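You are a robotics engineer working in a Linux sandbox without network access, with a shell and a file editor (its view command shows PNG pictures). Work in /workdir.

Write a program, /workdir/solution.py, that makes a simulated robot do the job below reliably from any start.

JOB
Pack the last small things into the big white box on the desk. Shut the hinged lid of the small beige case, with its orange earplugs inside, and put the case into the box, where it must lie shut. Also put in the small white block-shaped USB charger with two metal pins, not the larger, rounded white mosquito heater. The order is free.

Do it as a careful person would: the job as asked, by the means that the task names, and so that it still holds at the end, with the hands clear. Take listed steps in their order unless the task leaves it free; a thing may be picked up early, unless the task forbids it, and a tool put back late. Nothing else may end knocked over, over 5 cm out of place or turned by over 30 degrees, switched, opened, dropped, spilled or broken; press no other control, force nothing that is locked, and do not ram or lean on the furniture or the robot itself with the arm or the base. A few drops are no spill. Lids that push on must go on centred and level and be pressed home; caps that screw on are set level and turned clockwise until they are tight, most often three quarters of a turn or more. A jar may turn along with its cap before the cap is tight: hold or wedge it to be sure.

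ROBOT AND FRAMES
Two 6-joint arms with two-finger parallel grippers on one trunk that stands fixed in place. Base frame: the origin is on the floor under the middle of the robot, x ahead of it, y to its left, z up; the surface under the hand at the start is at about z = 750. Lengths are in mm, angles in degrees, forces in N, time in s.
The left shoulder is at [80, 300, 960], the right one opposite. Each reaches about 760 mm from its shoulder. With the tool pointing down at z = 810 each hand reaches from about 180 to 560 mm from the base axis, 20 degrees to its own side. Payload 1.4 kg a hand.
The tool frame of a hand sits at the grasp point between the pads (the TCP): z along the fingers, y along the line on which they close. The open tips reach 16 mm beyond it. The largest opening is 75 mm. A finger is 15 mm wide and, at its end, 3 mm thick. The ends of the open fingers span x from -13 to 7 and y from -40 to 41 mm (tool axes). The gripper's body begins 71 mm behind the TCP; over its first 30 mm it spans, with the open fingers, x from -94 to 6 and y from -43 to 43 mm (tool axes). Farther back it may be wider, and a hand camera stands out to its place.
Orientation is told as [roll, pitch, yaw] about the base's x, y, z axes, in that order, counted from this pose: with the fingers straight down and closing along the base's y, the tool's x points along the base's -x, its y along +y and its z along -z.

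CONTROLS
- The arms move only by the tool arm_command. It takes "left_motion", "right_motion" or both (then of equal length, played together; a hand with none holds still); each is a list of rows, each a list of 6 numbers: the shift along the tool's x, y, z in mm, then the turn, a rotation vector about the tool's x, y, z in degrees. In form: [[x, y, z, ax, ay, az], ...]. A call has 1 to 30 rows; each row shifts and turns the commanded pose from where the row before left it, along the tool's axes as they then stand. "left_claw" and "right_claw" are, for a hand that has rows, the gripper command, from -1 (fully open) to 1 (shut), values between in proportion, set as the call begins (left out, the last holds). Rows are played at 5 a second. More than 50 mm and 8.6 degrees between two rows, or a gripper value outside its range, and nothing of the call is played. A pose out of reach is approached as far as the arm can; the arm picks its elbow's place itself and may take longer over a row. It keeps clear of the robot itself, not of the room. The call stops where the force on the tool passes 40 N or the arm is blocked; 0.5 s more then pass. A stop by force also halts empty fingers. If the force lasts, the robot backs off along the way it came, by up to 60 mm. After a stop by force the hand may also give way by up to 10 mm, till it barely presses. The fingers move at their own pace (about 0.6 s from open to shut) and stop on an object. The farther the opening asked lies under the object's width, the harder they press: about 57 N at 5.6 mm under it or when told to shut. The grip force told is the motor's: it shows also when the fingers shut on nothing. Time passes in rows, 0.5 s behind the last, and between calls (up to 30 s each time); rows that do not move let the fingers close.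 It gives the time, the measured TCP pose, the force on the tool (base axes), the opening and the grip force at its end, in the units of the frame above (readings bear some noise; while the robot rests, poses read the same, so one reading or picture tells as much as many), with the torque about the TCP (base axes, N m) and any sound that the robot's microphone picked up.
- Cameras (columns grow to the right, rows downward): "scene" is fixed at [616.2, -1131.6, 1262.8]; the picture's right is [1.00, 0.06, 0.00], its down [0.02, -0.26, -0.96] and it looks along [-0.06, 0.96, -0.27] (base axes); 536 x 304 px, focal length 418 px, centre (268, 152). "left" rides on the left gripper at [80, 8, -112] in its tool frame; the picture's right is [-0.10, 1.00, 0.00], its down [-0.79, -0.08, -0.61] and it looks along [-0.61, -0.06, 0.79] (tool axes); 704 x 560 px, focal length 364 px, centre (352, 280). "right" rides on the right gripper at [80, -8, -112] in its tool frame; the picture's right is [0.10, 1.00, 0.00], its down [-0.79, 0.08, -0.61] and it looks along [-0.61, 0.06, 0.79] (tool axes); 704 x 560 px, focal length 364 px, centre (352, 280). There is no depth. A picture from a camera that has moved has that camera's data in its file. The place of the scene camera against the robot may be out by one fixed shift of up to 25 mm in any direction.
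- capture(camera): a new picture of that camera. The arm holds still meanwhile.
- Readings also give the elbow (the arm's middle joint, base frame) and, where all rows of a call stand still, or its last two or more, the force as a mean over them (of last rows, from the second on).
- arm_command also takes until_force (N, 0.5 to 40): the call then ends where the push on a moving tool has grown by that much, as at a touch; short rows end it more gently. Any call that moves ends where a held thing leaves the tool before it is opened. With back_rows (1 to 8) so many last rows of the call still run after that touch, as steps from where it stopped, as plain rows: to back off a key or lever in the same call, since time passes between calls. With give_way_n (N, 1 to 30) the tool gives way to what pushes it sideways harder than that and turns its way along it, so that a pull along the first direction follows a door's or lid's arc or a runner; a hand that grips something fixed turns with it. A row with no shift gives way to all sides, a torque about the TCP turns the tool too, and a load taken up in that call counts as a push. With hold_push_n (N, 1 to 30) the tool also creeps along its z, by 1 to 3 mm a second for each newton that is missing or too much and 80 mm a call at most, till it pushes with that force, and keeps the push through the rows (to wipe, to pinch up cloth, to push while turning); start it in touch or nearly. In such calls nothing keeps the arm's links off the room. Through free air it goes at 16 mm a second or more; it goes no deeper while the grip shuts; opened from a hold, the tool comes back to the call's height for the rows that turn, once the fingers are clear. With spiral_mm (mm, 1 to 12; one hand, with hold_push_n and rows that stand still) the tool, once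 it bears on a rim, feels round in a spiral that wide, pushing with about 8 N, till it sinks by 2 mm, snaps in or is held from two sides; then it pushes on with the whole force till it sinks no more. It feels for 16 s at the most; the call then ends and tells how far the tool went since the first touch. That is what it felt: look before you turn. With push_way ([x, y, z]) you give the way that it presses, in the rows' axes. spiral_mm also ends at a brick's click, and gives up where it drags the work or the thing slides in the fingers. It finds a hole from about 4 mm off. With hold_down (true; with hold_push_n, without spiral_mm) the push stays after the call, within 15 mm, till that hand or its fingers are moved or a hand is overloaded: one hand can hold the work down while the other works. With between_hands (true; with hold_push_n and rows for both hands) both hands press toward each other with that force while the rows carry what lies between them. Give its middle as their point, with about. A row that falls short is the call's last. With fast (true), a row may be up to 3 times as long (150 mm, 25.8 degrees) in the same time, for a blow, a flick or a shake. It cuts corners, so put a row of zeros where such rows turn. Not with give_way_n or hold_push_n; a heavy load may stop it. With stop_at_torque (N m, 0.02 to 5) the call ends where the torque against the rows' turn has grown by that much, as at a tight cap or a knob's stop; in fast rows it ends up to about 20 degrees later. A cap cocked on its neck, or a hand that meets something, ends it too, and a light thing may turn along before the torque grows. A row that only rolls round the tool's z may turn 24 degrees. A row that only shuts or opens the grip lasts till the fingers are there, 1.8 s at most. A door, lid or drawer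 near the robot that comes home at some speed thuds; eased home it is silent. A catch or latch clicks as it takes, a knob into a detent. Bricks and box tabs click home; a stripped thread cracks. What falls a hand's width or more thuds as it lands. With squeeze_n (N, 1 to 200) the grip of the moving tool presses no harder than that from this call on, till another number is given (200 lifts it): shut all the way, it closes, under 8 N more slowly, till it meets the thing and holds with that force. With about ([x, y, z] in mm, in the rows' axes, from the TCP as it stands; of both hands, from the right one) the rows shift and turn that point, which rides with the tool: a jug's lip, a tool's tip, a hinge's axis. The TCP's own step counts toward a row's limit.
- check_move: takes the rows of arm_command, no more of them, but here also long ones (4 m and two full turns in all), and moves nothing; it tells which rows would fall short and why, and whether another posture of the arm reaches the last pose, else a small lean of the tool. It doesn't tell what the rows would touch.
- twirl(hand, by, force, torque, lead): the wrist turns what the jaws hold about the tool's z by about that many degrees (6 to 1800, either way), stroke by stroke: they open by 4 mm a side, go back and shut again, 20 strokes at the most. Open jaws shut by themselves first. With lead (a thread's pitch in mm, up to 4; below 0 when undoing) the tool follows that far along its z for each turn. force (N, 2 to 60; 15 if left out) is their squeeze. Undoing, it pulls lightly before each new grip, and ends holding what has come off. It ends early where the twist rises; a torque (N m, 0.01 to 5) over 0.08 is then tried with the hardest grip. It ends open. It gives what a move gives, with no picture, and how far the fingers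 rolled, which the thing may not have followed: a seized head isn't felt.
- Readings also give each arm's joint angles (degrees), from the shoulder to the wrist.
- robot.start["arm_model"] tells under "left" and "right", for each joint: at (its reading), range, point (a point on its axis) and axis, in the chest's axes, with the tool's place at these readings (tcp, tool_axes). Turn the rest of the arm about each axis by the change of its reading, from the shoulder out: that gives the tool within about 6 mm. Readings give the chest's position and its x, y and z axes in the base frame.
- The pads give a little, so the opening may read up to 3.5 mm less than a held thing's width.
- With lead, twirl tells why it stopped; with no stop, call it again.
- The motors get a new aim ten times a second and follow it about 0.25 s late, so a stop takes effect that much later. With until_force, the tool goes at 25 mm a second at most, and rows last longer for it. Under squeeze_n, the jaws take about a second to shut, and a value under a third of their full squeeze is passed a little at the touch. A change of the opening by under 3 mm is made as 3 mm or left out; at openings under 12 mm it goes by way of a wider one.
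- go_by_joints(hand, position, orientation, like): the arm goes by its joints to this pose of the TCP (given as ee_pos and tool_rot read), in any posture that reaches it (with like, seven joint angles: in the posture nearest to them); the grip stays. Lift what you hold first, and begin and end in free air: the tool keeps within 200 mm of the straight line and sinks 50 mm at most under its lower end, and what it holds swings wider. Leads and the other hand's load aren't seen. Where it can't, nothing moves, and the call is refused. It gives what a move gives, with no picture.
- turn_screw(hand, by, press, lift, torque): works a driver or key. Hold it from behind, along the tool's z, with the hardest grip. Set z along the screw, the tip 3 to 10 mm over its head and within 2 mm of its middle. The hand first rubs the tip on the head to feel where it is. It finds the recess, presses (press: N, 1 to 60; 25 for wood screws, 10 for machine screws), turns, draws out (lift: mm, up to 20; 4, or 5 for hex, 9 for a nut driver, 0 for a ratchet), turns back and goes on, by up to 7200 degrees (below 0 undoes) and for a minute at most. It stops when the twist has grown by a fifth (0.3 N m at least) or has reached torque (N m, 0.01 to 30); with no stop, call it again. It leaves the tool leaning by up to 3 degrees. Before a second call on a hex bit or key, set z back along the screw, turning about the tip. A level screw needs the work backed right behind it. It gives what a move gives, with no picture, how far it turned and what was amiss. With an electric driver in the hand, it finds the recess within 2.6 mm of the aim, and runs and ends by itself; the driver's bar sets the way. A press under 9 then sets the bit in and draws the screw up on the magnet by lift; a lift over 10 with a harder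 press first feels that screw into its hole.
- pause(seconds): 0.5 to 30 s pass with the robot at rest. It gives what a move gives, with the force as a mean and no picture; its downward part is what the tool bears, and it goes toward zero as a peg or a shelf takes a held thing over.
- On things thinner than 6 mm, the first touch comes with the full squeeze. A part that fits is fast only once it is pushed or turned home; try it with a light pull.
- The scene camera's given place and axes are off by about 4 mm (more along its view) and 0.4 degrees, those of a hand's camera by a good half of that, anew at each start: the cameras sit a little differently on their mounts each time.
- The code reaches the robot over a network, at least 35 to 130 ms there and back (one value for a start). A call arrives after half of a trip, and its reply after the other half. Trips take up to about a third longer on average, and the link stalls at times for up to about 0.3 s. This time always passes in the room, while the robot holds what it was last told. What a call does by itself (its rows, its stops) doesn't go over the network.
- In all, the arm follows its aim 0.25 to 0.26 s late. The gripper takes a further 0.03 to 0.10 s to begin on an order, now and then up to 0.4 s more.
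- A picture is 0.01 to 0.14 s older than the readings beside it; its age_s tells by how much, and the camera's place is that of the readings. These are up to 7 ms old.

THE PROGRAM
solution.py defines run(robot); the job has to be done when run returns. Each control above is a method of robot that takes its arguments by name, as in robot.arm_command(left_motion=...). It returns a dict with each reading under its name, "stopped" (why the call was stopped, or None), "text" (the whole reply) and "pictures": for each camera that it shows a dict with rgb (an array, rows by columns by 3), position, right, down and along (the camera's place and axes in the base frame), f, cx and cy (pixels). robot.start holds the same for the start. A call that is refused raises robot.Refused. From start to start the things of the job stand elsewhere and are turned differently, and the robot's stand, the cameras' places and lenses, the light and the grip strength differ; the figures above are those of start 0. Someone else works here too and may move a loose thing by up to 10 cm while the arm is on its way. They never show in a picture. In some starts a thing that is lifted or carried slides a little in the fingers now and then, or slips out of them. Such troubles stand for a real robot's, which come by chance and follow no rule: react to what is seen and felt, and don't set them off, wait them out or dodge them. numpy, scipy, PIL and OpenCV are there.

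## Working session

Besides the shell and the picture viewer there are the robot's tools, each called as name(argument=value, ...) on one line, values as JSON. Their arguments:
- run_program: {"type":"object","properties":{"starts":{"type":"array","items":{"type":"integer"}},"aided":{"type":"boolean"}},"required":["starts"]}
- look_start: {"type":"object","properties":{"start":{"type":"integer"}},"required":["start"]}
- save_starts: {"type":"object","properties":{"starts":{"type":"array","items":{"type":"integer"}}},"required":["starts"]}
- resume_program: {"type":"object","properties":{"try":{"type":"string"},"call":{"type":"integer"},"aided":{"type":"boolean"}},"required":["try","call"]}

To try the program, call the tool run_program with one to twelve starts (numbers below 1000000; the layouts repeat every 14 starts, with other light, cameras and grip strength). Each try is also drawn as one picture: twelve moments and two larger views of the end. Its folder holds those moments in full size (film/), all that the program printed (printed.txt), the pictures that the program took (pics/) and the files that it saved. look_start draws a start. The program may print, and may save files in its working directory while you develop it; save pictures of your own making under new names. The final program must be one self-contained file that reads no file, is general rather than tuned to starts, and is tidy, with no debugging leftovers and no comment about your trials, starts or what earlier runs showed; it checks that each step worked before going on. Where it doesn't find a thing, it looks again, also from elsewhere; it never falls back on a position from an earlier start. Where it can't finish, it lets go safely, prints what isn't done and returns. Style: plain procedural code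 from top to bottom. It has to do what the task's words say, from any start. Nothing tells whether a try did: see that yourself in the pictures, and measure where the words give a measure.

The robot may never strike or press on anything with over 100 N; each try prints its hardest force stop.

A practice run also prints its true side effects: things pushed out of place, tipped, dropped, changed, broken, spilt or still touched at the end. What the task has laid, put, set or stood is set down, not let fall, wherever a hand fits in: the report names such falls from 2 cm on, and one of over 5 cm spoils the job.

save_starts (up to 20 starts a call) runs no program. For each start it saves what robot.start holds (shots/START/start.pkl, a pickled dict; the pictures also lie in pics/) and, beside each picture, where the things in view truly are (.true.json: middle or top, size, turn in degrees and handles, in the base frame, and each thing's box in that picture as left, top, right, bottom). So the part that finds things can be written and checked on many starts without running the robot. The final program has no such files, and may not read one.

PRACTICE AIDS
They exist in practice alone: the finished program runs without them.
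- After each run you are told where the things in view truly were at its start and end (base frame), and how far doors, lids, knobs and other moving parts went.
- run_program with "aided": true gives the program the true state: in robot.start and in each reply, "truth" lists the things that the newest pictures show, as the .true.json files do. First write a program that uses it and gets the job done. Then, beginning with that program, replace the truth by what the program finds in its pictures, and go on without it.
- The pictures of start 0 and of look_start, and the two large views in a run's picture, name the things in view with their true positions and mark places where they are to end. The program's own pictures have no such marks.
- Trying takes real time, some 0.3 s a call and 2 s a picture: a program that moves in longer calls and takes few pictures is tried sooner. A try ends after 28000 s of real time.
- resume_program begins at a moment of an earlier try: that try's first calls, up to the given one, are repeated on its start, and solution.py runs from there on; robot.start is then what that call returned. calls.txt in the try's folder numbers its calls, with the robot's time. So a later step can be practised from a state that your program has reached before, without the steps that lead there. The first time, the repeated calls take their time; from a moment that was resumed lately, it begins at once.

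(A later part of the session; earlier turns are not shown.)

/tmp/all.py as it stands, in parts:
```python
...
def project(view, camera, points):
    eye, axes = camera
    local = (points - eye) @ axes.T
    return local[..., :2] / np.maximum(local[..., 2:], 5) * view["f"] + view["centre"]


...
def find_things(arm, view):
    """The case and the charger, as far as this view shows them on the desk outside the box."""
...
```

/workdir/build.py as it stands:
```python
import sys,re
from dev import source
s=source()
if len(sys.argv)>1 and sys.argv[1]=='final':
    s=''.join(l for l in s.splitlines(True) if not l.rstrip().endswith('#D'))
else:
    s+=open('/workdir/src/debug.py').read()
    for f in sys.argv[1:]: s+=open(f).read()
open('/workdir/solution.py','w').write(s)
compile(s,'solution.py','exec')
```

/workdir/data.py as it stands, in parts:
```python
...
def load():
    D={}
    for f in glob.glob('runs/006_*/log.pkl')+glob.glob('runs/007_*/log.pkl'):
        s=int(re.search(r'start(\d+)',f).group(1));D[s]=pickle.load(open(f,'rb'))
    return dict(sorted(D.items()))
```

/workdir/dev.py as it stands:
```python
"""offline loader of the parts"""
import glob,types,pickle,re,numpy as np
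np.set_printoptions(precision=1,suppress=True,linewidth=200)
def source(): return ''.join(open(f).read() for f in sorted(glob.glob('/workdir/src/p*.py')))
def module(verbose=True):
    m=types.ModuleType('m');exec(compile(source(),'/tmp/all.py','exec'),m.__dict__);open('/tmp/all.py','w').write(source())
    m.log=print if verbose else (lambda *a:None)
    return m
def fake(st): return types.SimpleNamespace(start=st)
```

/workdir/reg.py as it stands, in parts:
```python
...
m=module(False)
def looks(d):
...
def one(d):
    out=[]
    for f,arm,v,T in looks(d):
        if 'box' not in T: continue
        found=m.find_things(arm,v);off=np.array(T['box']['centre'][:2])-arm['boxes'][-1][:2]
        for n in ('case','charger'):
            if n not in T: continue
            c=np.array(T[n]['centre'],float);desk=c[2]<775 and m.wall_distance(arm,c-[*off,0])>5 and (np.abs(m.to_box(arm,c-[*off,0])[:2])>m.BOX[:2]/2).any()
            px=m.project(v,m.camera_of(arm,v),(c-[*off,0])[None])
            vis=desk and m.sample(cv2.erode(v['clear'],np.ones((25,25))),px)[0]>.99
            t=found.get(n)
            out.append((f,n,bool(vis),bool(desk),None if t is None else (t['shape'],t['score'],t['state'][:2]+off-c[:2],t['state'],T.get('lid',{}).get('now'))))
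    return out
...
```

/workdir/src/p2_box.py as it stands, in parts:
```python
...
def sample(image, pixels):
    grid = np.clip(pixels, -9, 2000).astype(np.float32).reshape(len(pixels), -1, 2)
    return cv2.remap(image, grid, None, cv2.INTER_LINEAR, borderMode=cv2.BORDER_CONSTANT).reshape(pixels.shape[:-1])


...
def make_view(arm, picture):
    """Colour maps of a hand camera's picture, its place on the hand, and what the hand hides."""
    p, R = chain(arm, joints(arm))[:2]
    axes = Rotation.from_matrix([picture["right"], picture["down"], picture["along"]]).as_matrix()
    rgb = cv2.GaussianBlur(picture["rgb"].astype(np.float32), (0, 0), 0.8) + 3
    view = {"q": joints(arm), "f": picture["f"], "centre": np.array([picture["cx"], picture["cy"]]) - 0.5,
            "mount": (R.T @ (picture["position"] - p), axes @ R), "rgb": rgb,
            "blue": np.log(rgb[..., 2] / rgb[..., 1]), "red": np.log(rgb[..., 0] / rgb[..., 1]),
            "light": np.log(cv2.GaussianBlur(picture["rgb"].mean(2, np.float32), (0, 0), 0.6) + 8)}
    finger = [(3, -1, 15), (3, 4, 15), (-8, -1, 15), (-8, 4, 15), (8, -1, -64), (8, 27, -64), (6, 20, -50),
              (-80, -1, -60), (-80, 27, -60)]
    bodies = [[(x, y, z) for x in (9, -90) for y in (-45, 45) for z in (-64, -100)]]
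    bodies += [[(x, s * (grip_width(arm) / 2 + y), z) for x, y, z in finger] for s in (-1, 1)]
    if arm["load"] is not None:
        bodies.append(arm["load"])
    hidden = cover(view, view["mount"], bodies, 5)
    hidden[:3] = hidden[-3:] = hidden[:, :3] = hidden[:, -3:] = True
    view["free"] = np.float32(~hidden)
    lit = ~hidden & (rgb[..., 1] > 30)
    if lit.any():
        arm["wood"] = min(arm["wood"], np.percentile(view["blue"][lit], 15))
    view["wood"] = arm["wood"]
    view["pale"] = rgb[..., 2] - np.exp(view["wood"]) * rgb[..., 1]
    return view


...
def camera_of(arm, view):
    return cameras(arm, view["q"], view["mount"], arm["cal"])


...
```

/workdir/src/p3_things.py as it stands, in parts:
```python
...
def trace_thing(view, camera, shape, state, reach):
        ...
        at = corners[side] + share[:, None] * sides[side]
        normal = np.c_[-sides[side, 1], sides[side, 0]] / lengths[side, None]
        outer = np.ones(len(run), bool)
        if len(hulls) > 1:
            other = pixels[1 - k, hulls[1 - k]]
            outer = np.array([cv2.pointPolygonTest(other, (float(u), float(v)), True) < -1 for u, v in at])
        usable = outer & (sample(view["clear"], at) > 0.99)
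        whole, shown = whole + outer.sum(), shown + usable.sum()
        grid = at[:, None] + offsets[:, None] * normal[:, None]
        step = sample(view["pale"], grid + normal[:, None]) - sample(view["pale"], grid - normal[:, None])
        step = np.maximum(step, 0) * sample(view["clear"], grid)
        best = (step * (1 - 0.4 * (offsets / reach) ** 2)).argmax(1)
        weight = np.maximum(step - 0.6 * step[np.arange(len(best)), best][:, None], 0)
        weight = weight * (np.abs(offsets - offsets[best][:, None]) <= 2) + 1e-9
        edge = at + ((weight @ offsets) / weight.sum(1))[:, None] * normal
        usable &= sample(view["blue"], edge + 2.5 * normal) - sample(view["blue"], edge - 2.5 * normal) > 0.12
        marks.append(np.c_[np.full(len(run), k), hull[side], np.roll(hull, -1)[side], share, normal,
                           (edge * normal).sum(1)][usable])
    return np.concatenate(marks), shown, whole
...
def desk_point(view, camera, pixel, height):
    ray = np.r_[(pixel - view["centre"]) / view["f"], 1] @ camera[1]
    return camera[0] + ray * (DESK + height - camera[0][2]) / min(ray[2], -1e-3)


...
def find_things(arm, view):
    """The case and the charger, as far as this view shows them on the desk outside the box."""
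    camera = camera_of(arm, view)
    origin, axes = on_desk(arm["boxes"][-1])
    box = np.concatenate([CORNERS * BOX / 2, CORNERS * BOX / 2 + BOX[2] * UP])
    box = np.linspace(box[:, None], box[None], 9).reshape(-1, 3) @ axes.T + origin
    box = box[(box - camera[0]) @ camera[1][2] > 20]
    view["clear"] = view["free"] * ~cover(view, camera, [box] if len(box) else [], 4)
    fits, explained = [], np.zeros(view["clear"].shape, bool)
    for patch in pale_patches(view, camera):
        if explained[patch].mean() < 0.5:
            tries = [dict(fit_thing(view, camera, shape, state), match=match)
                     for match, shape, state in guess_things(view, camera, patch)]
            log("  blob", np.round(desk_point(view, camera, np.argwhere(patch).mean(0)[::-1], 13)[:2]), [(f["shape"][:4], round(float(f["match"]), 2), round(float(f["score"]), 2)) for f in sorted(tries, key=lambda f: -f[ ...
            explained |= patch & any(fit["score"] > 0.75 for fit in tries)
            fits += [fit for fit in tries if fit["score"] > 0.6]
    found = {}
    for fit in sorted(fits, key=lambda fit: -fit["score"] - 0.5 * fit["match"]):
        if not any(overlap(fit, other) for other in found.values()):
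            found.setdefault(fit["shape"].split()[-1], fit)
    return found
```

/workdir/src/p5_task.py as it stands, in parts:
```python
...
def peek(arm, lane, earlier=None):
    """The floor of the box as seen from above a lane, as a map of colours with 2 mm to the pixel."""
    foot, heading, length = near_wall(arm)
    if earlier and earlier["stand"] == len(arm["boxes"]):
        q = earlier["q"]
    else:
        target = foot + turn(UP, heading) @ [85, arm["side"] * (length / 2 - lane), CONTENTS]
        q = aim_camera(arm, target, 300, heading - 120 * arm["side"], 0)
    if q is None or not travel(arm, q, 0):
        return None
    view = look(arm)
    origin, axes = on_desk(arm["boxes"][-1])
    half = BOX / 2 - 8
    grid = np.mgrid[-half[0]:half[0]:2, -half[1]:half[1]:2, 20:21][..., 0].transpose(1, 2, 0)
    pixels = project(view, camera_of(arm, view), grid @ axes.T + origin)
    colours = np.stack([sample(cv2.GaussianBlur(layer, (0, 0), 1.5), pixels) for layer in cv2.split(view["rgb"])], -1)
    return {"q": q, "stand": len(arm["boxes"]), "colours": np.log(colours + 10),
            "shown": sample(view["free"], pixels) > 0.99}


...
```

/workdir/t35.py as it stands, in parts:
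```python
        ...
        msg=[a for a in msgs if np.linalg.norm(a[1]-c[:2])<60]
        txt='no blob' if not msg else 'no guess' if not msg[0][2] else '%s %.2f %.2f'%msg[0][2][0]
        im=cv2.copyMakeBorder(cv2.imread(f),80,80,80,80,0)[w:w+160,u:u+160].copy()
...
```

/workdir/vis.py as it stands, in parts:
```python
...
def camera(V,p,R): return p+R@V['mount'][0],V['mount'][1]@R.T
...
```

View /workdir/m.png

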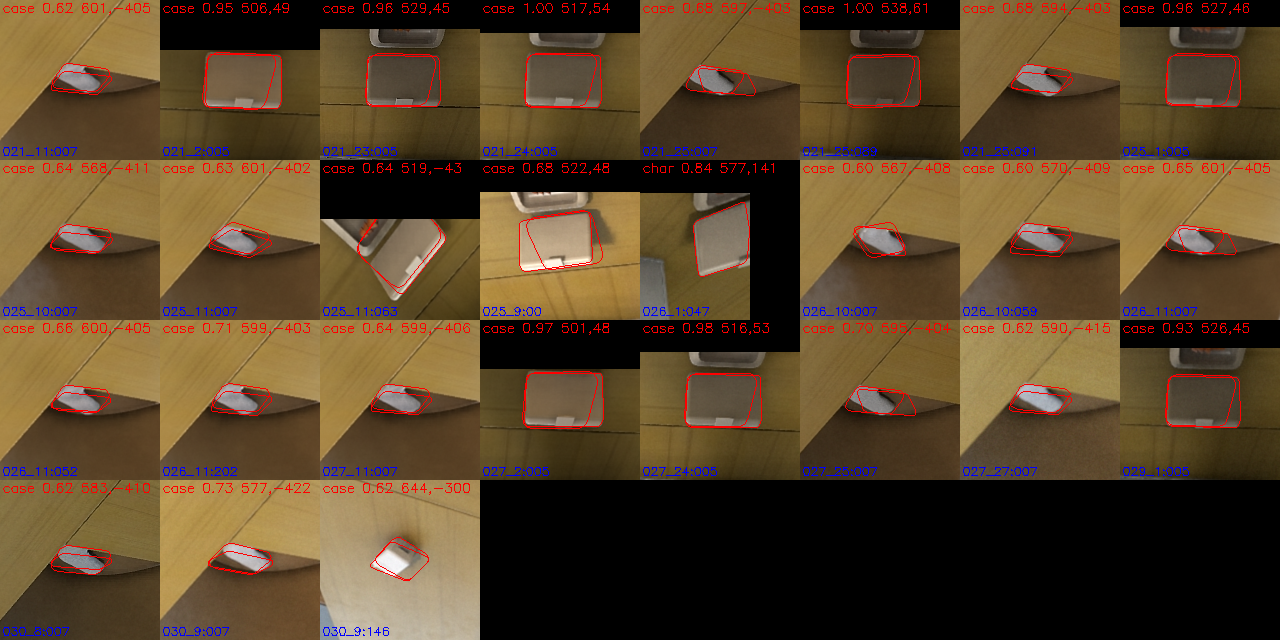

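```bash
cd /workdir && python3 - <<'EOF'
import re
s=open('src/p3_things.py').read()
s=s.replace('''        grid = at[:, None] + offsets[:, None] * normal[:, None]
        step = sample(view["pale"], grid + normal[:, None]) - sample(view["pale"], grid - normal[:, None])
''','''        if not usable.any():
            continue
        wood = max(view["wood"], np.median(sample(view["blue"], at - (reach + 3) * normal)[usable]))
        grid = at[:, None] + offsets[:, None] * normal[:, None]
        step = sample(view["rgb"], grid + normal[:, None]) - sample(view["rgb"], grid - normal[:, None])
        step = step[..., 2] - np.exp(wood) * step[..., 1]
''')
open('src/p3_things.py','w').write(s)
s=open('src/p2_box.py').read()
s=s.replace('''    return cv2.remap(image, grid, None, cv2.INTER_LINEAR, borderMode=cv2.BORDER_CONSTANT).reshape(pixels.shape[:-1])
''','''    values = cv2.remap(image, grid, None, cv2.INTER_LINEAR, borderMode=cv2.BORDER_CONSTANT)
    return values.reshape(pixels.shape[:-1] + image.shape[2:])
''').replace('''    view["pale"] = rgb[..., 2] - np.exp(view["wood"]) * rgb[..., 1]
''','')
open('src/p2_box.py','w').write(s)
s=open('src/p5_task.py').read()
s=s.replace('''np.stack([sample(cv2.GaussianBlur(layer, (0, 0), 1.5), pixels) for layer in cv2.split(view["rgb"])], -1)''','''sample(cv2.GaussianBlur(view["rgb"], (0, 0), 1.5), pixels)''')
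open('src/p5_task.py','w').write(s)
s=open('reg.py').read()
s=s.replace("t['state'],T.get('lid',{}).get('now'))))","t['state'],T.get('lid',{}).get('now'),t['match'],np.linalg.norm(m.camera_of(arm,v)[0]-[*t['state'][:2],760]))))")
open('reg.py','w').write(s)
EOF
grep -n '"pale"' src/*.py x*.py; time OMP_NUM_THREADS=1 python3 reg.py c
```

```text
case visible 436 found 410 false 30 score [65. 74. 92.] err 3.12
  missed 021_11:027 021_11:101 021_2:026 021_25:027 021_27:025 021_27:105 025_1:041 025_10:022 025_10:078 025_11:042 025_11:110 025_4:023 025_8:105 026_1:108 026_1:135 026_1:139 026_10:119 026_11:041 026_11:082 027_0:054 027_11:056 027_27:054 029_4:054 029_4:072 030_4:073 030_9:057
  false 021_11:007[ 601. -406.] 021_2:005[505.  50.] 021_23:005[529.  45.] 021_24:005[517.  54.] 021_25:007[ 597. -404.] 021_25:089[539.  62.] 021_25:091[ 595. -404.] 021_27:007[ 590. -416.] 025_1:005[528.  47.] 025_10:045[ 571. -409.] 025_11:007[ 601. -407.] 025_11:063[520. -45.] 025_8:007[ 583. -410.] 025_9:00[523.  49.] 026_10:007[ 570. -410.] 026_10:059[ 570. -409.] 026_11:007[ 600. -403.] 026_11:202[ 593. -397.] 026_6:005[507.  45.] 026_8:007[ 583. -411.] 027_11:007[ 599. -406.] 027_2:005[501.  49.] 027_24:005[517.  54.] 027_25:007[ 595. -404.] 027_27:007[ 590. -415.] 029_1:005[527.  46.] 029_9:0
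charger visible 417 found 381 false 1 score [65. 77. 92.] err 8.8
  missed 025_1:041 025_11:110 025_4:040 025_6:040 026_1:00 026_1:175 026_11:041 026_9:041 027_0:039 027_0:054 027_24:041 027_27:054 029_1:005 029_1:02 029_1:04 029_4:054 029_4:072 029_9:005 030_4:154 030_8:151 030_9:146 030_9:155 030_9:160 030_9:164 030_9:17 030_9:19 030_9:19 030_9:19 030_9:19 030_9:19 030_9:20 030_9:21 030_9:22 030_9:22 030_9:22 030_9:22
  false 026_1:047[577. 142.]
real	3m22.350s
user	6m28.001s
sys	0m1.791s
```

```bash
cd /workdir && cat > t38.py <<'EOF'
from reg import *
ims=[];ims2=[]
for f,arm,v,T in looks('runs/030_start9' if os.path.exists('runs/030_start9') else glob.glob('runs/030_*9')[0]):
    k=int(f.split('/')[-1].split('_')[0])
    if k<140 or len(ims)>=16: continue
    msgs=[];m.log=lambda *a:msgs.append(a)
    found=m.find_things(arm,v);off=np.array(T['box']['centre'][:2])-arm['boxes'][-1][:2]
    c=np.array(T['charger']['centre'])-[*off,0];u,w=m.project(v,m.camera_of(arm,v),c[None])[0].astype(int)
    if not(10<u<694 and 10<w<550) or v['clear'][w,u]<.5: continue
    msg=[a for a in msgs if np.linalg.norm(a[1]-c[:2])<60]
    txt='no blob' if not msg else 'no guess' if not msg[0][2] else '%s %.2f %.2f'%msg[0][2][0]
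    im=cv2.copyMakeBorder(cv2.imread(f),50,50,50,50,0)[w:w+100,u:u+100].copy();im=cv2.resize(im,(160,160))
    b=cv2.copyMakeBorder(np.uint8(np.clip((v['blue']-v['wood'])*255,0,255)),50,50,50,50,0)[w:w+100,u:u+100]
    cv2.putText(im,txt,(2,12),0,.45,(0,0,255));cv2.putText(im,str(k),(2,155),0,.4,(255,0,0));ims.append(np.concatenate([im,cv2.resize(cv2.applyColorMap(b,cv2.COLORMAP_JET),(160,160))],0))
print(T['charger'])
while len(ims)%8: ims.append(ims[0]*0)
cv2.imwrite('m.png',np.concatenate([np.concatenate(ims[i:i+8],1) for i in range(0,len(ims),8)],0))
EOF
OMP_NUM_THREADS=1 python3 t38.py
```

```text
{'name': 'white usb charger', 'centre': [645.0, -299.0, 764.0], 'size': [26.0, 28.0, 52.0], 'yaw': 56.0, 'tilt': 90, 'foot_top_z': [750.0, 778.0]}
```

View /workdir/m.png

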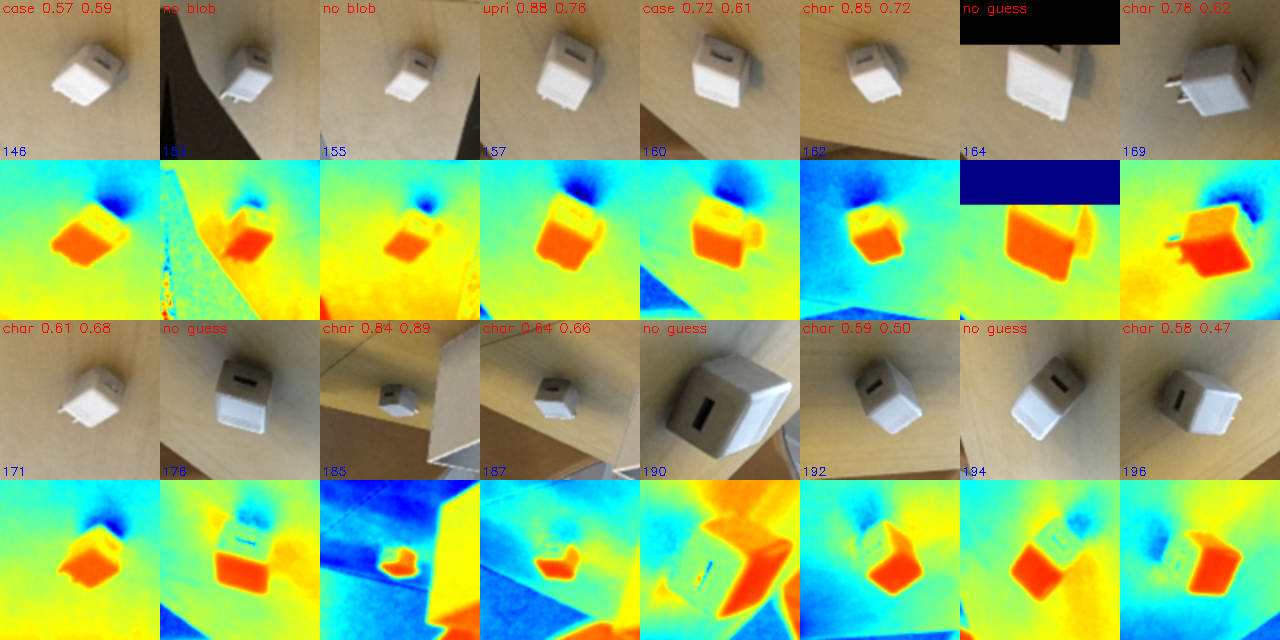

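```bash
cd /workdir && python3 - <<'EOF'
import pickle,numpy as np
R=pickle.load(open('/tmp/reg_c.pkl','rb'))
ph=np.array([(x[4][1],x[4][5],x[4][6]) for x in R if x[4] and x[4][3][1]<-390])
ok=np.array([(x[4][1],x[4][5],x[4][6]) for x in R if x[4] and x[3] and np.linalg.norm(x[4][2])<30])
print(np.round(ph,2).T)
print(len(ok))
for th in (0.9,0.95,1.0,1.03,1.05,1.1):
    print(th,(ph[:,0]+.5*ph[:,1]>th).sum(),(ok[:,0]+.5*ok[:,1]<=th).sum(), ((ok[:,0]+.5*ok[:,1]<=th)&(ok[:,2]<260)).sum())
print(np.percentile(ok[:,2],[5,25,50,75,95]))
EOF
```

```text
[[  0.62   0.72   0.68   0.61   0.6    0.61   0.6    0.63   0.64   0.72
    0.74   0.62   0.6    0.73   0.65   0.79   0.61   0.79]
 [  0.56   0.63   0.7    0.66   0.61   0.67   0.62   0.6    0.63   0.69
    0.63   0.61   0.66   0.59   0.64   0.56   0.62   0.56]
 [535.4  534.58 536.26 536.85 532.01 536.47 532.86 533.4  532.19 532.98
  528.17 532.18 534.55 533.78 537.37 542.07 533.52 541.94]]
858
0.9 17 0 0
0.95 9 3 1
1.0 7 22 5
1.03 5 32 8
1.05 4 45 12
1.1 0 71 21
[171.14662223 217.78866032 339.24804698 400.0109098  530.88179076]
```

```bash
cd /workdir && python3 - <<'EOF'
s=open('src/p3_things.py').read()
s=s.replace('''            fits += [fit for fit in tries if fit["score"] > 0.6]
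''','''            near = np.linalg.norm(desk_point(view, camera, np.argwhere(patch).mean(0)[::-1], 13) - camera[0]) < 470
            fits += [fit for fit in tries if fit["score"] > (0.6 if near else 0.8)]
''')
s=s.replace('''    """The case and the charger, as far as this view shows them on the desk outside the box."""
''','''    """The case and the charger, as far as this view shows them on the desk outside the box.

    A small, far outline is easily met by chance, so it has to fit better.
    """
''')
open('src/p3_things.py','w').write(s)
EOF
OMP_NUM_THREADS=1 python3 reg.py d | cut -c1-420; python3 build.py
```

```text
case visible 436 found 407 false 11 score [65. 74. 92.] err 3.11
  missed 021_11:027 021_11:101 021_2:026 021_25:027 021_27:025 021_27:105 025_1:041 025_1:073 025_10:022 025_10:078 025_11:042 025_11:110 025_4:023 025_8:068 025_8:105 026_1:052 026_1:108 026_1:135 026_1:139 026_10:119 026_11:041 026_11:082 027_0:054 027_11:056 027_27:054 029_4:054 029_4:072 030_4:073 030_9:057
  false 021_2:005[505.  50.] 021_23:005[529.  45.] 021_24:005[517.  54.] 021_25:089[539.  62.] 025_1:005[528.  47.] 025_11:063[520. -45.] 025_9:00[523.  49.] 026_6:005[507.  45.] 027_2:005[501.  49.] 027_24:005[517.  54.] 029_1:005[527.  46.]
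charger visible 417 found 371 false 1 score [64. 79. 93.] err 8.79
  missed 025_1:041 025_11:110 025_4:040 025_6:040 025_9:01 025_9:01 026_1:00 026_1:01 026_1:175 026_11:041 026_9:01 026_9:01 026_9:041 027_0:039 027_0:054 027_24:041 027_27:054 029_1:005 029_1:02 029_1:03 029_1:04 029_4:054 029_4:072 029_9:005 030_4:154 030_8:151 030_9:146 030_9:155 030_9:160 030_9:162 030_9:164 030_9:171 030_9:17 030_9:18 030_9:19 030_9:19 030_9:19 030_9:19 030_9:19 030_9:20 030_9:21 030_9:22 030_9:
  false 026_1:047[577. 142.]
```

run_program(starts=[40,41,42,43,44,45,46,47,48,49,50,51])

```text
start 40: the program ran to its end; ended at 237 s after 125 calls; force stops 0; side effects: none; picture: runs/031_start40/film.png
truly, at the start (base frame, mm): earplug case lid middle [508.0, 50.0, 785.0], turned to 100.0 degrees (shut 0.0, open 115.0); beige earplug case middle [480.0, 50.0, 757.0], turned -90.0 degrees; big white box middle [736.0, -13.0, 812.0], turned -91.0 degrees; white usb charger middle [500.0, -130.0, 763.0], turned -89.0 degrees; orange earplug middle [474.0, 50.0, 759.0], turned 0.0 degrees; orange earplug middle [486.0, 50.0, 759.0], turned -179.0 degrees; cap of the body lotion tube middle [637.0, -95.0, 767.0], turned -91.0 degrees; white tube of body lotion middle [690.0, -95.0, 760.0], turned -91.0 degrees; broad white shoe cloth carton middle [735.0, -136.0, 762.0], turned -91.0 degrees; pale pouch with a shower cap middle [686.0, -49.0, 759.0]; thick white supply flex middle [614.0, 612.0, 738.0]
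truly, at the end (base frame, mm): earplug case lid middle [705.0, -54.0, 782.0], turned to -0.0 degrees (shut 0.0, open 115.0); beige earplug case middle [706.0, -52.0, 772.0], turned -121.0 degrees; big white box middle [736.0, -13.0, 812.0], turned -91.0 degrees; white usb charger middle [719.0, -124.0, 785.0], turned 121.0 degrees; cap of the body lotion tube middle [637.0, -96.0, 767.0], turned -90.0 degrees; white tube of body lotion middle [690.0, -96.0, 760.0], turned -90.0 degrees; broad white shoe cloth carton middle [735.0, -136.0, 762.0], turned -91.0 degrees; thick white supply flex middle [614.0, 612.0, 738.0]; orange earplug middle [701.0, -59.0, 772.0], turned -19.0 degrees; orange earplug middle [708.0, -63.0, 771.0], turned 157.0 degrees; pale pouch with a shower cap middle [691.0, -44.0, 760.0]
truly, parts that move: earplug case lid turns from 0 (shut) to 115 (open) degrees: 100 at the start, -0 to 100 on the way, -0 at the end; red switch of the socket block turns from -12 (shut) to 12 (open) degrees: -12 at the start, -12 to -12 on the way, -12 at the end
The charger and the shut case are in the box.

start 41: the program ran to its end; ended at 228 s after 122 calls; force stops 0; side effects: beige earplug case was let fall 4 cm into its place; picture: runs/031_start41/film.png
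truly, at the start (base frame, mm): earplug case lid middle [508.0, 50.0, 785.0], turned to 100.0 degrees (shut 0.0, open 115.0); beige earplug case middle [480.0, 50.0, 757.0], turned -90.0 degrees; big white box middle [736.0, -13.0, 812.0], turned -91.0 degrees; white usb charger middle [500.0, -130.0, 763.0], turned -89.0 degrees; orange earplug middle [474.0, 50.0, 759.0], turned 0.0 degrees; orange earplug middle [486.0, 50.0, 759.0], turned -179.0 degrees; white carton of cotton pads middle [668.0, 122.0, 762.0], turned -91.0 degrees; flat white carton of floss middle [733.0, 121.0, 758.0], turned -91.0 degrees; thick white supply flex middle [614.0, 612.0, 738.0]; slim white toothbrush carton middle [739.0, 53.0, 762.0], turned -91.0 degrees; cap of the shampoo tube middle [722.0, 21.0, 767.0], turned -92.0 degrees
truly, at the end (base frame, mm): earplug case lid middle [746.0, -41.0, 776.0], turned to -0.0 degrees (shut 0.0, open 115.0); beige earplug case middle [743.0, -41.0, 766.0], turned -94.0 degrees; big white box middle [736.0, -13.0, 812.0], turned -91.0 degrees; white carton of cotton pads middle [668.0, 122.0, 762.0], turned -91.0 degrees; flat white carton of floss middle [733.0, 121.0, 758.0], turned -91.0 degrees; thick white supply flex middle [614.0, 612.0, 738.0]; slim white toothbrush carton middle [739.0, 53.0, 762.0], turned -91.0 degrees; cap of the shampoo tube middle [722.0, 21.0, 767.0], turned -92.0 degrees
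truly, parts that move: earplug case lid turns from 0 (shut) to 115 (open) degrees: 100 at the start, -0 to 100 on the way, -0 at the end
The charger and the shut case are in the box.

start 42: the program ran to its end; ended at 212 s after 118 calls; force stops 0; side effects: none; picture: runs/031_start42/film.png
truly, at the start (base frame, mm): earplug case lid middle [508.0, 0.0, 785.0], turned to 100.0 degrees (shut 0.0, open 115.0); beige earplug case middle [480.0, 0.0, 757.0], turned -90.0 degrees; big white box middle [736.0, -63.0, 812.0], turned -91.0 degrees; white usb charger middle [500.0, -180.0, 763.0], turned -89.0 degrees; orange earplug middle [474.0, 0.0, 759.0], turned 0.0 degrees; orange earplug middle [486.0, 0.0, 759.0], turned -179.0 degrees; thick white supply flex middle [614.0, 562.0, 738.0]; pale pouch with a shower cap middle [686.0, -99.0, 759.0]; white carton of cotton pads middle [668.0, 72.0, 762.0], turned -91.0 degrees; flat white carton of floss middle [733.0, 71.0, 758.0], turned -91.0 degrees; black comb middle [726.0, -52.0, 755.0], turned -95.0 degrees; cap of the shampoo tube middle [722.0, -29.0, 767.0], turned -92.0 degrees
truly, at the end (base frame, mm): earplug case lid middle [698.0, -110.0, 781.0], turned to -0.0 degrees (shut 0.0, open 115.0); beige earplug case middle [699.0, -108.0, 771.0], turned -90.0 degrees; big white box middle [736.0, -63.0, 812.0], turned -91.0 degrees; orange earplug middle [695.0, -116.0, 770.0], turned 4.0 degrees; thick white supply flex middle [614.0, 562.0, 738.0]; pale pouch with a shower cap middle [687.0, -99.0, 759.0]; white carton of cotton pads middle [668.0, 72.0, 762.0], turned -91.0 degrees; flat white carton of floss middle [733.0, 71.0, 758.0], turned -91.0 degrees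; black comb middle [726.0, -52.0, 755.0], turned -95.0 degrees; cap of the shampoo tube middle [722.0, -29.0, 767.0], turned -92.0 degrees
truly, parts that move: earplug case lid turns from 0 (shut) to 115 (open) degrees: 100 at the start, -0 to 100 on the way, -0 at the end
The charger and the shut case are in the box.

start 43: the program ran to its end; ended at 233 s after 124 calls; force stops 0; side effects: none; picture: runs/031_start43/film.png
truly, at the start (base frame, mm): earplug case lid middle [508.0, 50.0, 785.0], turned to 100.0 degrees (shut 0.0, open 115.0); beige earplug case middle [480.0, 50.0, 757.0], turned -90.0 degrees; big white box middle [736.0, -13.0, 812.0], turned -91.0 degrees; white usb charger middle [500.0, -130.0, 763.0], turned -89.0 degrees; orange earplug middle [474.0, 50.0, 759.0], turned 0.0 degrees; orange earplug middle [486.0, 50.0, 759.0], turned -179.0 degrees; thick white supply flex middle [614.0, 612.0, 738.0]
truly, at the end (base frame, mm): earplug case lid middle [702.0, -59.0, 782.0], turned to -0.0 degrees (shut 0.0, open 115.0); beige earplug case middle [703.0, -56.0, 771.0], turned -100.0 degrees; big white box middle [736.0, -13.0, 812.0], turned -91.0 degrees; orange earplug middle [691.0, -63.0, 770.0], turned -27.0 degrees; orange earplug middle [700.0, -65.0, 770.0], turned 63.0 degrees; thick white supply flex middle [614.0, 612.0, 738.0]
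truly, parts that move: earplug case lid turns from 0 (shut) to 115 (open) degrees: 100 at the start, -0 to 100 on the way, -0 at the end; red switch of the socket block turns from -12 (shut) to 12 (open) degrees: -12 at the start, -12 to -12 on the way, -12 at the end
The charger and the shut case are in the box.

start 44: the program ran to its end; ended at 208 s after 122 calls; force stops 0; side effects: none; picture: runs/031_start44/film.png
truly, at the start (base frame, mm): earplug case lid middle [508.0, 50.0, 785.0], turned to 100.0 degrees (shut 0.0, open 115.0); beige earplug case middle [480.0, 50.0, 757.0], turned -90.0 degrees; big white box middle [736.0, -13.0, 812.0], turned -91.0 degrees; white usb charger middle [500.0, -130.0, 763.0], turned -89.0 degrees; orange earplug middle [474.0, 50.0, 759.0], turned 0.0 degrees; orange earplug middle [486.0, 50.0, 759.0], turned -179.0 degrees; cap of the body lotion tube middle [637.0, -95.0, 767.0], turned -91.0 degrees; white tube of body lotion middle [690.0, -95.0, 760.0], turned -91.0 degrees; broad white shoe cloth carton middle [735.0, -136.0, 762.0], turned -91.0 degrees; pale pouch with a shower cap middle [686.0, -49.0, 759.0]; thick white supply flex middle [614.0, 612.0, 738.0]
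truly, at the end (base frame, mm): earplug case lid middle [690.0, -57.0, 781.0], turned to -0.0 degrees (shut 0.0, open 115.0); beige earplug case middle [691.0, -56.0, 771.0], turned -98.0 degrees; big white box middle [736.0, -13.0, 812.0], turned -91.0 degrees; white usb charger middle [716.0, -124.0, 785.0], turned 125.0 degrees; cap of the body lotion tube middle [637.0, -95.0, 767.0], turned -90.0 degrees; white tube of body lotion middle [690.0, -95.0, 760.0], turned -90.0 degrees; orange earplug middle [687.0, -64.0, 771.0], turned 129.0 degrees; broad white shoe cloth carton middle [735.0, -136.0, 762.0], turned -91.0 degrees; orange earplug middle [698.0, -66.0, 772.0], turned 168.0 degrees; thick white supply flex middle [614.0, 612.0, 738.0]; pale pouch with a shower cap middle [688.0, -48.0, 760.0]
truly, parts that move: earplug case lid turns from 0 (shut) to 115 (open) degrees: 100 at the start, -0 to 100 on the way, -0 at the end
The charger and the shut case are in the box.

start 45: the program ran to its end; ended at 221 s after 119 calls; force stops 0; side effects: none; picture: runs/031_start45/film.png
truly, at the start (base frame, mm): earplug case lid middle [508.0, 50.0, 785.0], turned to 100.0 degrees (shut 0.0, open 115.0); beige earplug case middle [480.0, 50.0, 757.0], turned -90.0 degrees; big white box middle [736.0, -13.0, 812.0], turned -91.0 degrees; white usb charger middle [500.0, -130.0, 763.0], turned -89.0 degrees; orange earplug middle [474.0, 50.0, 759.0], turned 0.0 degrees; orange earplug middle [486.0, 50.0, 759.0], turned -179.0 degrees; white carton of cotton pads middle [668.0, 122.0, 762.0], turned -91.0 degrees; flat white carton of floss middle [733.0, 121.0, 758.0], turned -91.0 degrees; thick white supply flex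 middle [614.0, 612.0, 738.0]; slim white toothbrush carton middle [739.0, 53.0, 762.0], turned -91.0 degrees
truly, at the end (base frame, mm): earplug case lid middle [720.0, -62.0, 782.0], turned to -0.0 degrees (shut 0.0, open 115.0); beige earplug case middle [719.0, -59.0, 772.0], turned -91.0 degrees; big white box middle [736.0, -13.0, 812.0], turned -91.0 degrees; white carton of cotton pads middle [668.0, 122.0, 762.0], turned -91.0 degrees; flat white carton of floss middle [733.0, 121.0, 758.0], turned -91.0 degrees; thick white supply flex middle [614.0, 612.0, 738.0]; orange earplug middle [722.0, -74.0, 768.0], turned 103.0 degrees; orange earplug middle [724.0, -62.0, 772.0], turned 146.0 degrees; slim white toothbrush carton middle [739.0, 53.0, 762.0], turned -91.0 degrees
truly, parts that move: earplug case lid turns from 0 (shut) to 115 (open) degrees: 100 at the start, -0 to 100 on the way, -0 at the end; red switch of the socket block turns from -12 (shut) to 12 (open) degrees: -12 at the start, -12 to -12 on the way, -12 at the end
The charger and the shut case are in the box.

start 46: the program ran to its end; ended at 231 s after 121 calls; force stops 0; side effects: none; picture: runs/031_start46/film.png
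truly, at the start (base frame, mm): earplug case lid middle [508.0, 50.0, 785.0], turned to 100.0 degrees (shut 0.0, open 115.0); beige earplug case middle [480.0, 50.0, 757.0], turned -90.0 degrees; big white box middle [736.0, -13.0, 812.0], turned -91.0 degrees; white usb charger middle [500.0, -130.0, 763.0], turned -89.0 degrees; orange earplug middle [474.0, 50.0, 759.0], turned 0.0 degrees; orange earplug middle [486.0, 50.0, 759.0], turned -179.0 degrees; white carton of cotton pads middle [668.0, 122.0, 762.0], turned -91.0 degrees; flat white carton of floss middle [733.0, 121.0, 758.0], turned -91.0 degrees; pale pouch with a shower cap middle [686.0, -49.0, 759.0]; thick white supply flex middle [614.0, 612.0, 738.0]; slim white toothbrush carton middle [739.0, 53.0, 762.0], turned -91.0 degrees; cap of the shampoo tube middle [722.0, 21.0, 767.0], turned -92.0 degrees
truly, at the end (base frame, mm): earplug case lid middle [716.0, -59.0, 782.0], turned to -0.0 degrees (shut 0.0, open 115.0); beige earplug case middle [717.0, -56.0, 772.0], turned -108.0 degrees; big white box middle [736.0, -13.0, 812.0], turned -91.0 degrees; white carton of cotton pads middle [668.0, 122.0, 762.0], turned -91.0 degrees; flat white carton of floss middle [733.0, 121.0, 758.0], turned -91.0 degrees; thick white supply flex middle [614.0, 612.0, 738.0]; pale pouch with a shower cap middle [691.0, -47.0, 760.0]; orange earplug middle [711.0, -64.0, 771.0], turned -35.0 degrees; orange earplug middle [707.0, -55.0, 773.0], turned -48.0 degrees; slim white toothbrush carton middle [739.0, 53.0, 762.0], turned -91.0 degrees; cap of the shampoo tube middle [722.0, 21.0, 767.0], turned -92.0 degrees
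truly, parts that move: earplug case lid turns from 0 (shut) to 115 (open) degrees: 100 at the start, -0 to 100 on the way, -0 at the end
The charger and the shut case are in the box.

start 47: the program ran to its end; ended at 223 s after 121 calls; force stops 0; side effects: none; picture: runs/031_start47/film.png
truly, at the start (base frame, mm): earplug case lid middle [508.0, 50.0, 785.0], turned to 100.0 degrees (shut 0.0, open 115.0); beige earplug case middle [480.0, 50.0, 757.0], turned -90.0 degrees; big white box middle [736.0, -13.0, 812.0], turned -91.0 degrees; white usb charger middle [500.0, -130.0, 763.0], turned -89.0 degrees; orange earplug middle [474.0, 50.0, 759.0], turned 0.0 degrees; orange earplug middle [486.0, 50.0, 759.0], turned -179.0 degrees; thick white supply flex middle [614.0, 612.0, 738.0]
truly, at the end (base frame, mm): earplug case lid middle [704.0, -56.0, 782.0], turned to -0.0 degrees (shut 0.0, open 115.0); beige earplug case middle [706.0, -54.0, 771.0], turned -100.0 degrees; big white box middle [736.0, -13.0, 812.0], turned -91.0 degrees; orange earplug middle [697.0, -62.0, 770.0], turned -40.0 degrees; orange earplug middle [695.0, -50.0, 773.0], turned -116.0 degrees; thick white supply flex middle [614.0, 612.0, 738.0]
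truly, parts that move: earplug case lid turns from 0 (shut) to 115 (open) degrees: 100 at the start, -0 to 100 on the way, -0 at the end; red switch of the socket block turns from -12 (shut) to 12 (open) degrees: -12 at the start, -12 to -12 on the way, -12 at the end
The charger and the shut case are in the box.

start 48: the program ran to its end; ended at 229 s after 124 calls; force stops 0; side effects: none; picture: runs/031_start48/film.png
truly, at the start (base frame, mm): earplug case lid middle [508.0, 50.0, 785.0], turned to 100.0 degrees (shut 0.0, open 115.0); beige earplug case middle [480.0, 50.0, 757.0], turned -90.0 degrees; big white box middle [736.0, -13.0, 812.0], turned -91.0 degrees; white usb charger middle [500.0, -130.0, 763.0], turned -89.0 degrees; orange earplug middle [474.0, 50.0, 759.0], turned 0.0 degrees; orange earplug middle [486.0, 50.0, 759.0], turned -179.0 degrees; white carton of cotton pads middle [668.0, 122.0, 762.0], turned -91.0 degrees; flat white carton of floss middle [733.0, 121.0, 758.0], turned -91.0 degrees; thick white supply flex middle [614.0, 612.0, 738.0]; slim white toothbrush carton middle [739.0, 53.0, 762.0], turned -91.0 degrees; cap of the shampoo tube middle [722.0, 21.0, 767.0], turned -92.0 degrees
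truly, at the end (base frame, mm): earplug case lid middle [697.0, -61.0, 781.0], turned to -0.0 degrees (shut 0.0, open 115.0); beige earplug case middle [698.0, -58.0, 771.0], turned -90.0 degrees; big white box middle [736.0, -13.0, 812.0], turned -91.0 degrees; white carton of cotton pads middle [668.0, 122.0, 762.0], turned -91.0 degrees; orange earplug middle [688.0, -67.0, 769.0], turned 2.0 degrees; flat white carton of floss middle [733.0, 121.0, 758.0], turned -91.0 degrees; thick white supply flex middle [614.0, 612.0, 738.0]; orange earplug middle [707.0, -67.0, 771.0], turned 166.0 degrees; slim white toothbrush carton middle [739.0, 53.0, 762.0], turned -91.0 degrees; cap of the shampoo tube middle [722.0, 21.0, 767.0], turned -92.0 degrees
truly, parts that move: earplug case lid turns from 0 (shut) to 115 (open) degrees: 100 at the start, -0 to 100 on the way, -0 at the end
The charger and the shut case are in the box.

start 49: the program ran to its end; ended at 240 s after 121 calls; force stops 0; side effects: none; picture: runs/031_start49/film.png
truly, at the start (base frame, mm): earplug case lid middle [508.0, 50.0, 785.0], turned to 100.0 degrees (shut 0.0, open 115.0); beige earplug case middle [480.0, 50.0, 757.0], turned -90.0 degrees; big white box middle [736.0, -13.0, 812.0], turned -91.0 degrees; white usb charger middle [500.0, -130.0, 763.0], turned -89.0 degrees; orange earplug middle [474.0, 50.0, 759.0], turned 0.0 degrees; orange earplug middle [486.0, 50.0, 759.0], turned -179.0 degrees; white carton of cotton pads middle [668.0, 122.0, 762.0], turned -91.0 degrees; flat white carton of floss middle [733.0, 121.0, 758.0], turned -91.0 degrees; thick white supply flex middle [614.0, 612.0, 738.0]; slim white toothbrush carton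 middle [739.0, 53.0, 762.0], turned -91.0 degrees; cap of the shampoo tube middle [722.0, 21.0, 767.0], turned -92.0 degrees
truly, at the end (base frame, mm): earplug case lid middle [703.0, -59.0, 782.0], turned to -0.0 degrees (shut 0.0, open 115.0); beige earplug case middle [705.0, -57.0, 772.0], turned -103.0 degrees; big white box middle [736.0, -13.0, 812.0], turned -91.0 degrees; white carton of cotton pads middle [668.0, 122.0, 762.0], turned -91.0 degrees; orange earplug middle [693.0, -62.0, 771.0], turned -41.0 degrees; flat white carton of floss middle [733.0, 121.0, 758.0], turned -91.0 degrees; orange earplug middle [702.0, -66.0, 771.0], turned -32.0 degrees; thick white supply flex middle [614.0, 612.0, 738.0]; slim white toothbrush carton middle [739.0, 53.0, 762.0], turned -91.0 degrees; cap of the shampoo tube middle [722.0, 21.0, 767.0], turned -92.0 degrees
truly, parts that move: earplug case lid turns from 0 (shut) to 115 (open) degrees: 100 at the start, -0 to 100 on the way, -0 at the end; red switch of the socket block turns from -12 (shut) to 12 (open) degrees: -12 at the start, -12 to -12 on the way, -12 at the end
The charger and the shut case are in the box.

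start 50: the program ran to its end; ended at 226 s after 121 calls; force stops 0; side effects: beige earplug case was let fall 2 cm into its place; picture: runs/031_start50/film.png
truly, at the start (base frame, mm): earplug case lid middle [508.0, 50.0, 785.0], turned to 100.0 degrees (shut 0.0, open 115.0); beige earplug case middle [480.0, 50.0, 757.0], turned -90.0 degrees; big white box middle [736.0, -13.0, 812.0], turned -91.0 degrees; white usb charger middle [500.0, -130.0, 763.0], turned -89.0 degrees; orange earplug middle [474.0, 50.0, 759.0], turned 0.0 degrees; orange earplug middle [486.0, 50.0, 759.0], turned -179.0 degrees; white carton of cotton pads middle [668.0, 122.0, 762.0], turned -91.0 degrees; flat white carton of floss middle [733.0, 121.0, 758.0], turned -91.0 degrees; pale pouch with a shower cap middle [686.0, -49.0, 759.0]; thick white supply flex middle [614.0, 612.0, 738.0]; slim white toothbrush carton middle [739.0, 53.0, 762.0], turned -91.0 degrees; cap of the shampoo tube middle [722.0, 21.0, 767.0], turned -92.0 degrees
truly, at the end (base frame, mm): earplug case lid middle [704.0, -62.0, 780.0], turned to -0.0 degrees (shut 0.0, open 115.0); beige earplug case middle [704.0, -58.0, 770.0], turned -91.0 degrees; big white box middle [736.0, -13.0, 812.0], turned -91.0 degrees; white carton of cotton pads middle [668.0, 122.0, 762.0], turned -91.0 degrees; orange earplug middle [695.0, -67.0, 768.0], turned -28.0 degrees; flat white carton of floss middle [733.0, 121.0, 758.0], turned -91.0 degrees; orange earplug middle [705.0, -67.0, 768.0], turned 85.0 degrees; pale pouch with a shower cap middle [688.0, -45.0, 759.0]; thick white supply flex middle [614.0, 612.0, 738.0]; slim white toothbrush carton middle [739.0, 53.0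, 762.0], turned -91.0 degrees; cap of the shampoo tube middle [722.0, 21.0, 767.0], turned -92.0 degrees
truly, parts that move: earplug case lid turns from 0 (shut) to 115 (open) degrees: 100 at the start, -0 to 100 on the way, -0 at the end
The charger and the shut case are in the box.

start 51: the program ran to its end; ended at 227 s after 121 calls; force stops 0; side effects: none; picture: runs/031_start51/film.png
truly, at the start (base frame, mm): earplug case lid middle [508.0, 50.0, 785.0], turned to 100.0 degrees (shut 0.0, open 115.0); beige earplug case middle [480.0, 50.0, 757.0], turned -90.0 degrees; big white box middle [736.0, -13.0, 812.0], turned -91.0 degrees; white usb charger middle [500.0, -130.0, 763.0], turned -89.0 degrees; orange earplug middle [474.0, 50.0, 759.0], turned 0.0 degrees; orange earplug middle [486.0, 50.0, 759.0], turned -179.0 degrees; cap of the body lotion tube middle [637.0, -95.0, 767.0], turned -91.0 degrees; white tube of body lotion middle [690.0, -95.0, 760.0], turned -91.0 degrees; broad white shoe cloth carton middle [735.0, -136.0, 762.0], turned -91.0 degrees; pale pouch with a shower cap middle [686.0, -49.0, 759.0]; thick white supply flex middle [614.0, 612.0, 738.0]
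truly, at the end (base frame, mm): earplug case lid middle [699.0, -60.0, 781.0], turned to -0.0 degrees (shut 0.0, open 115.0); beige earplug case middle [700.0, -57.0, 771.0], turned -88.0 degrees; big white box middle [736.0, -13.0, 812.0], turned -91.0 degrees; white usb charger middle [715.0, -122.0, 785.0], turned 116.0 degrees; cap of the body lotion tube middle [637.0, -95.0, 767.0], turned -90.0 degrees; white tube of body lotion middle [690.0, -95.0, 760.0], turned -90.0 degrees; orange earplug middle [692.0, -66.0, 770.0], turned 21.0 degrees; broad white shoe cloth carton middle [735.0, -136.0, 762.0], turned -91.0 degrees; pale pouch with a shower cap middle [686.0, -49.0, 760.0]; orange earplug middle [707.0, -66.0, 771.0], turned -160.0 degrees; thick white supply flex middle [614.0, 612.0, 738.0]
truly, parts that move: earplug case lid turns from 0 (shut) to 115 (open) degrees: 100 at the start, -0 to 100 on the way, -0 at the end; red switch of the socket block turns from -12 (shut) to 12 (open) degrees: -12 at the start, -12 to -12 on the way, -12 at the end
The charger and the shut case are in the box.
```

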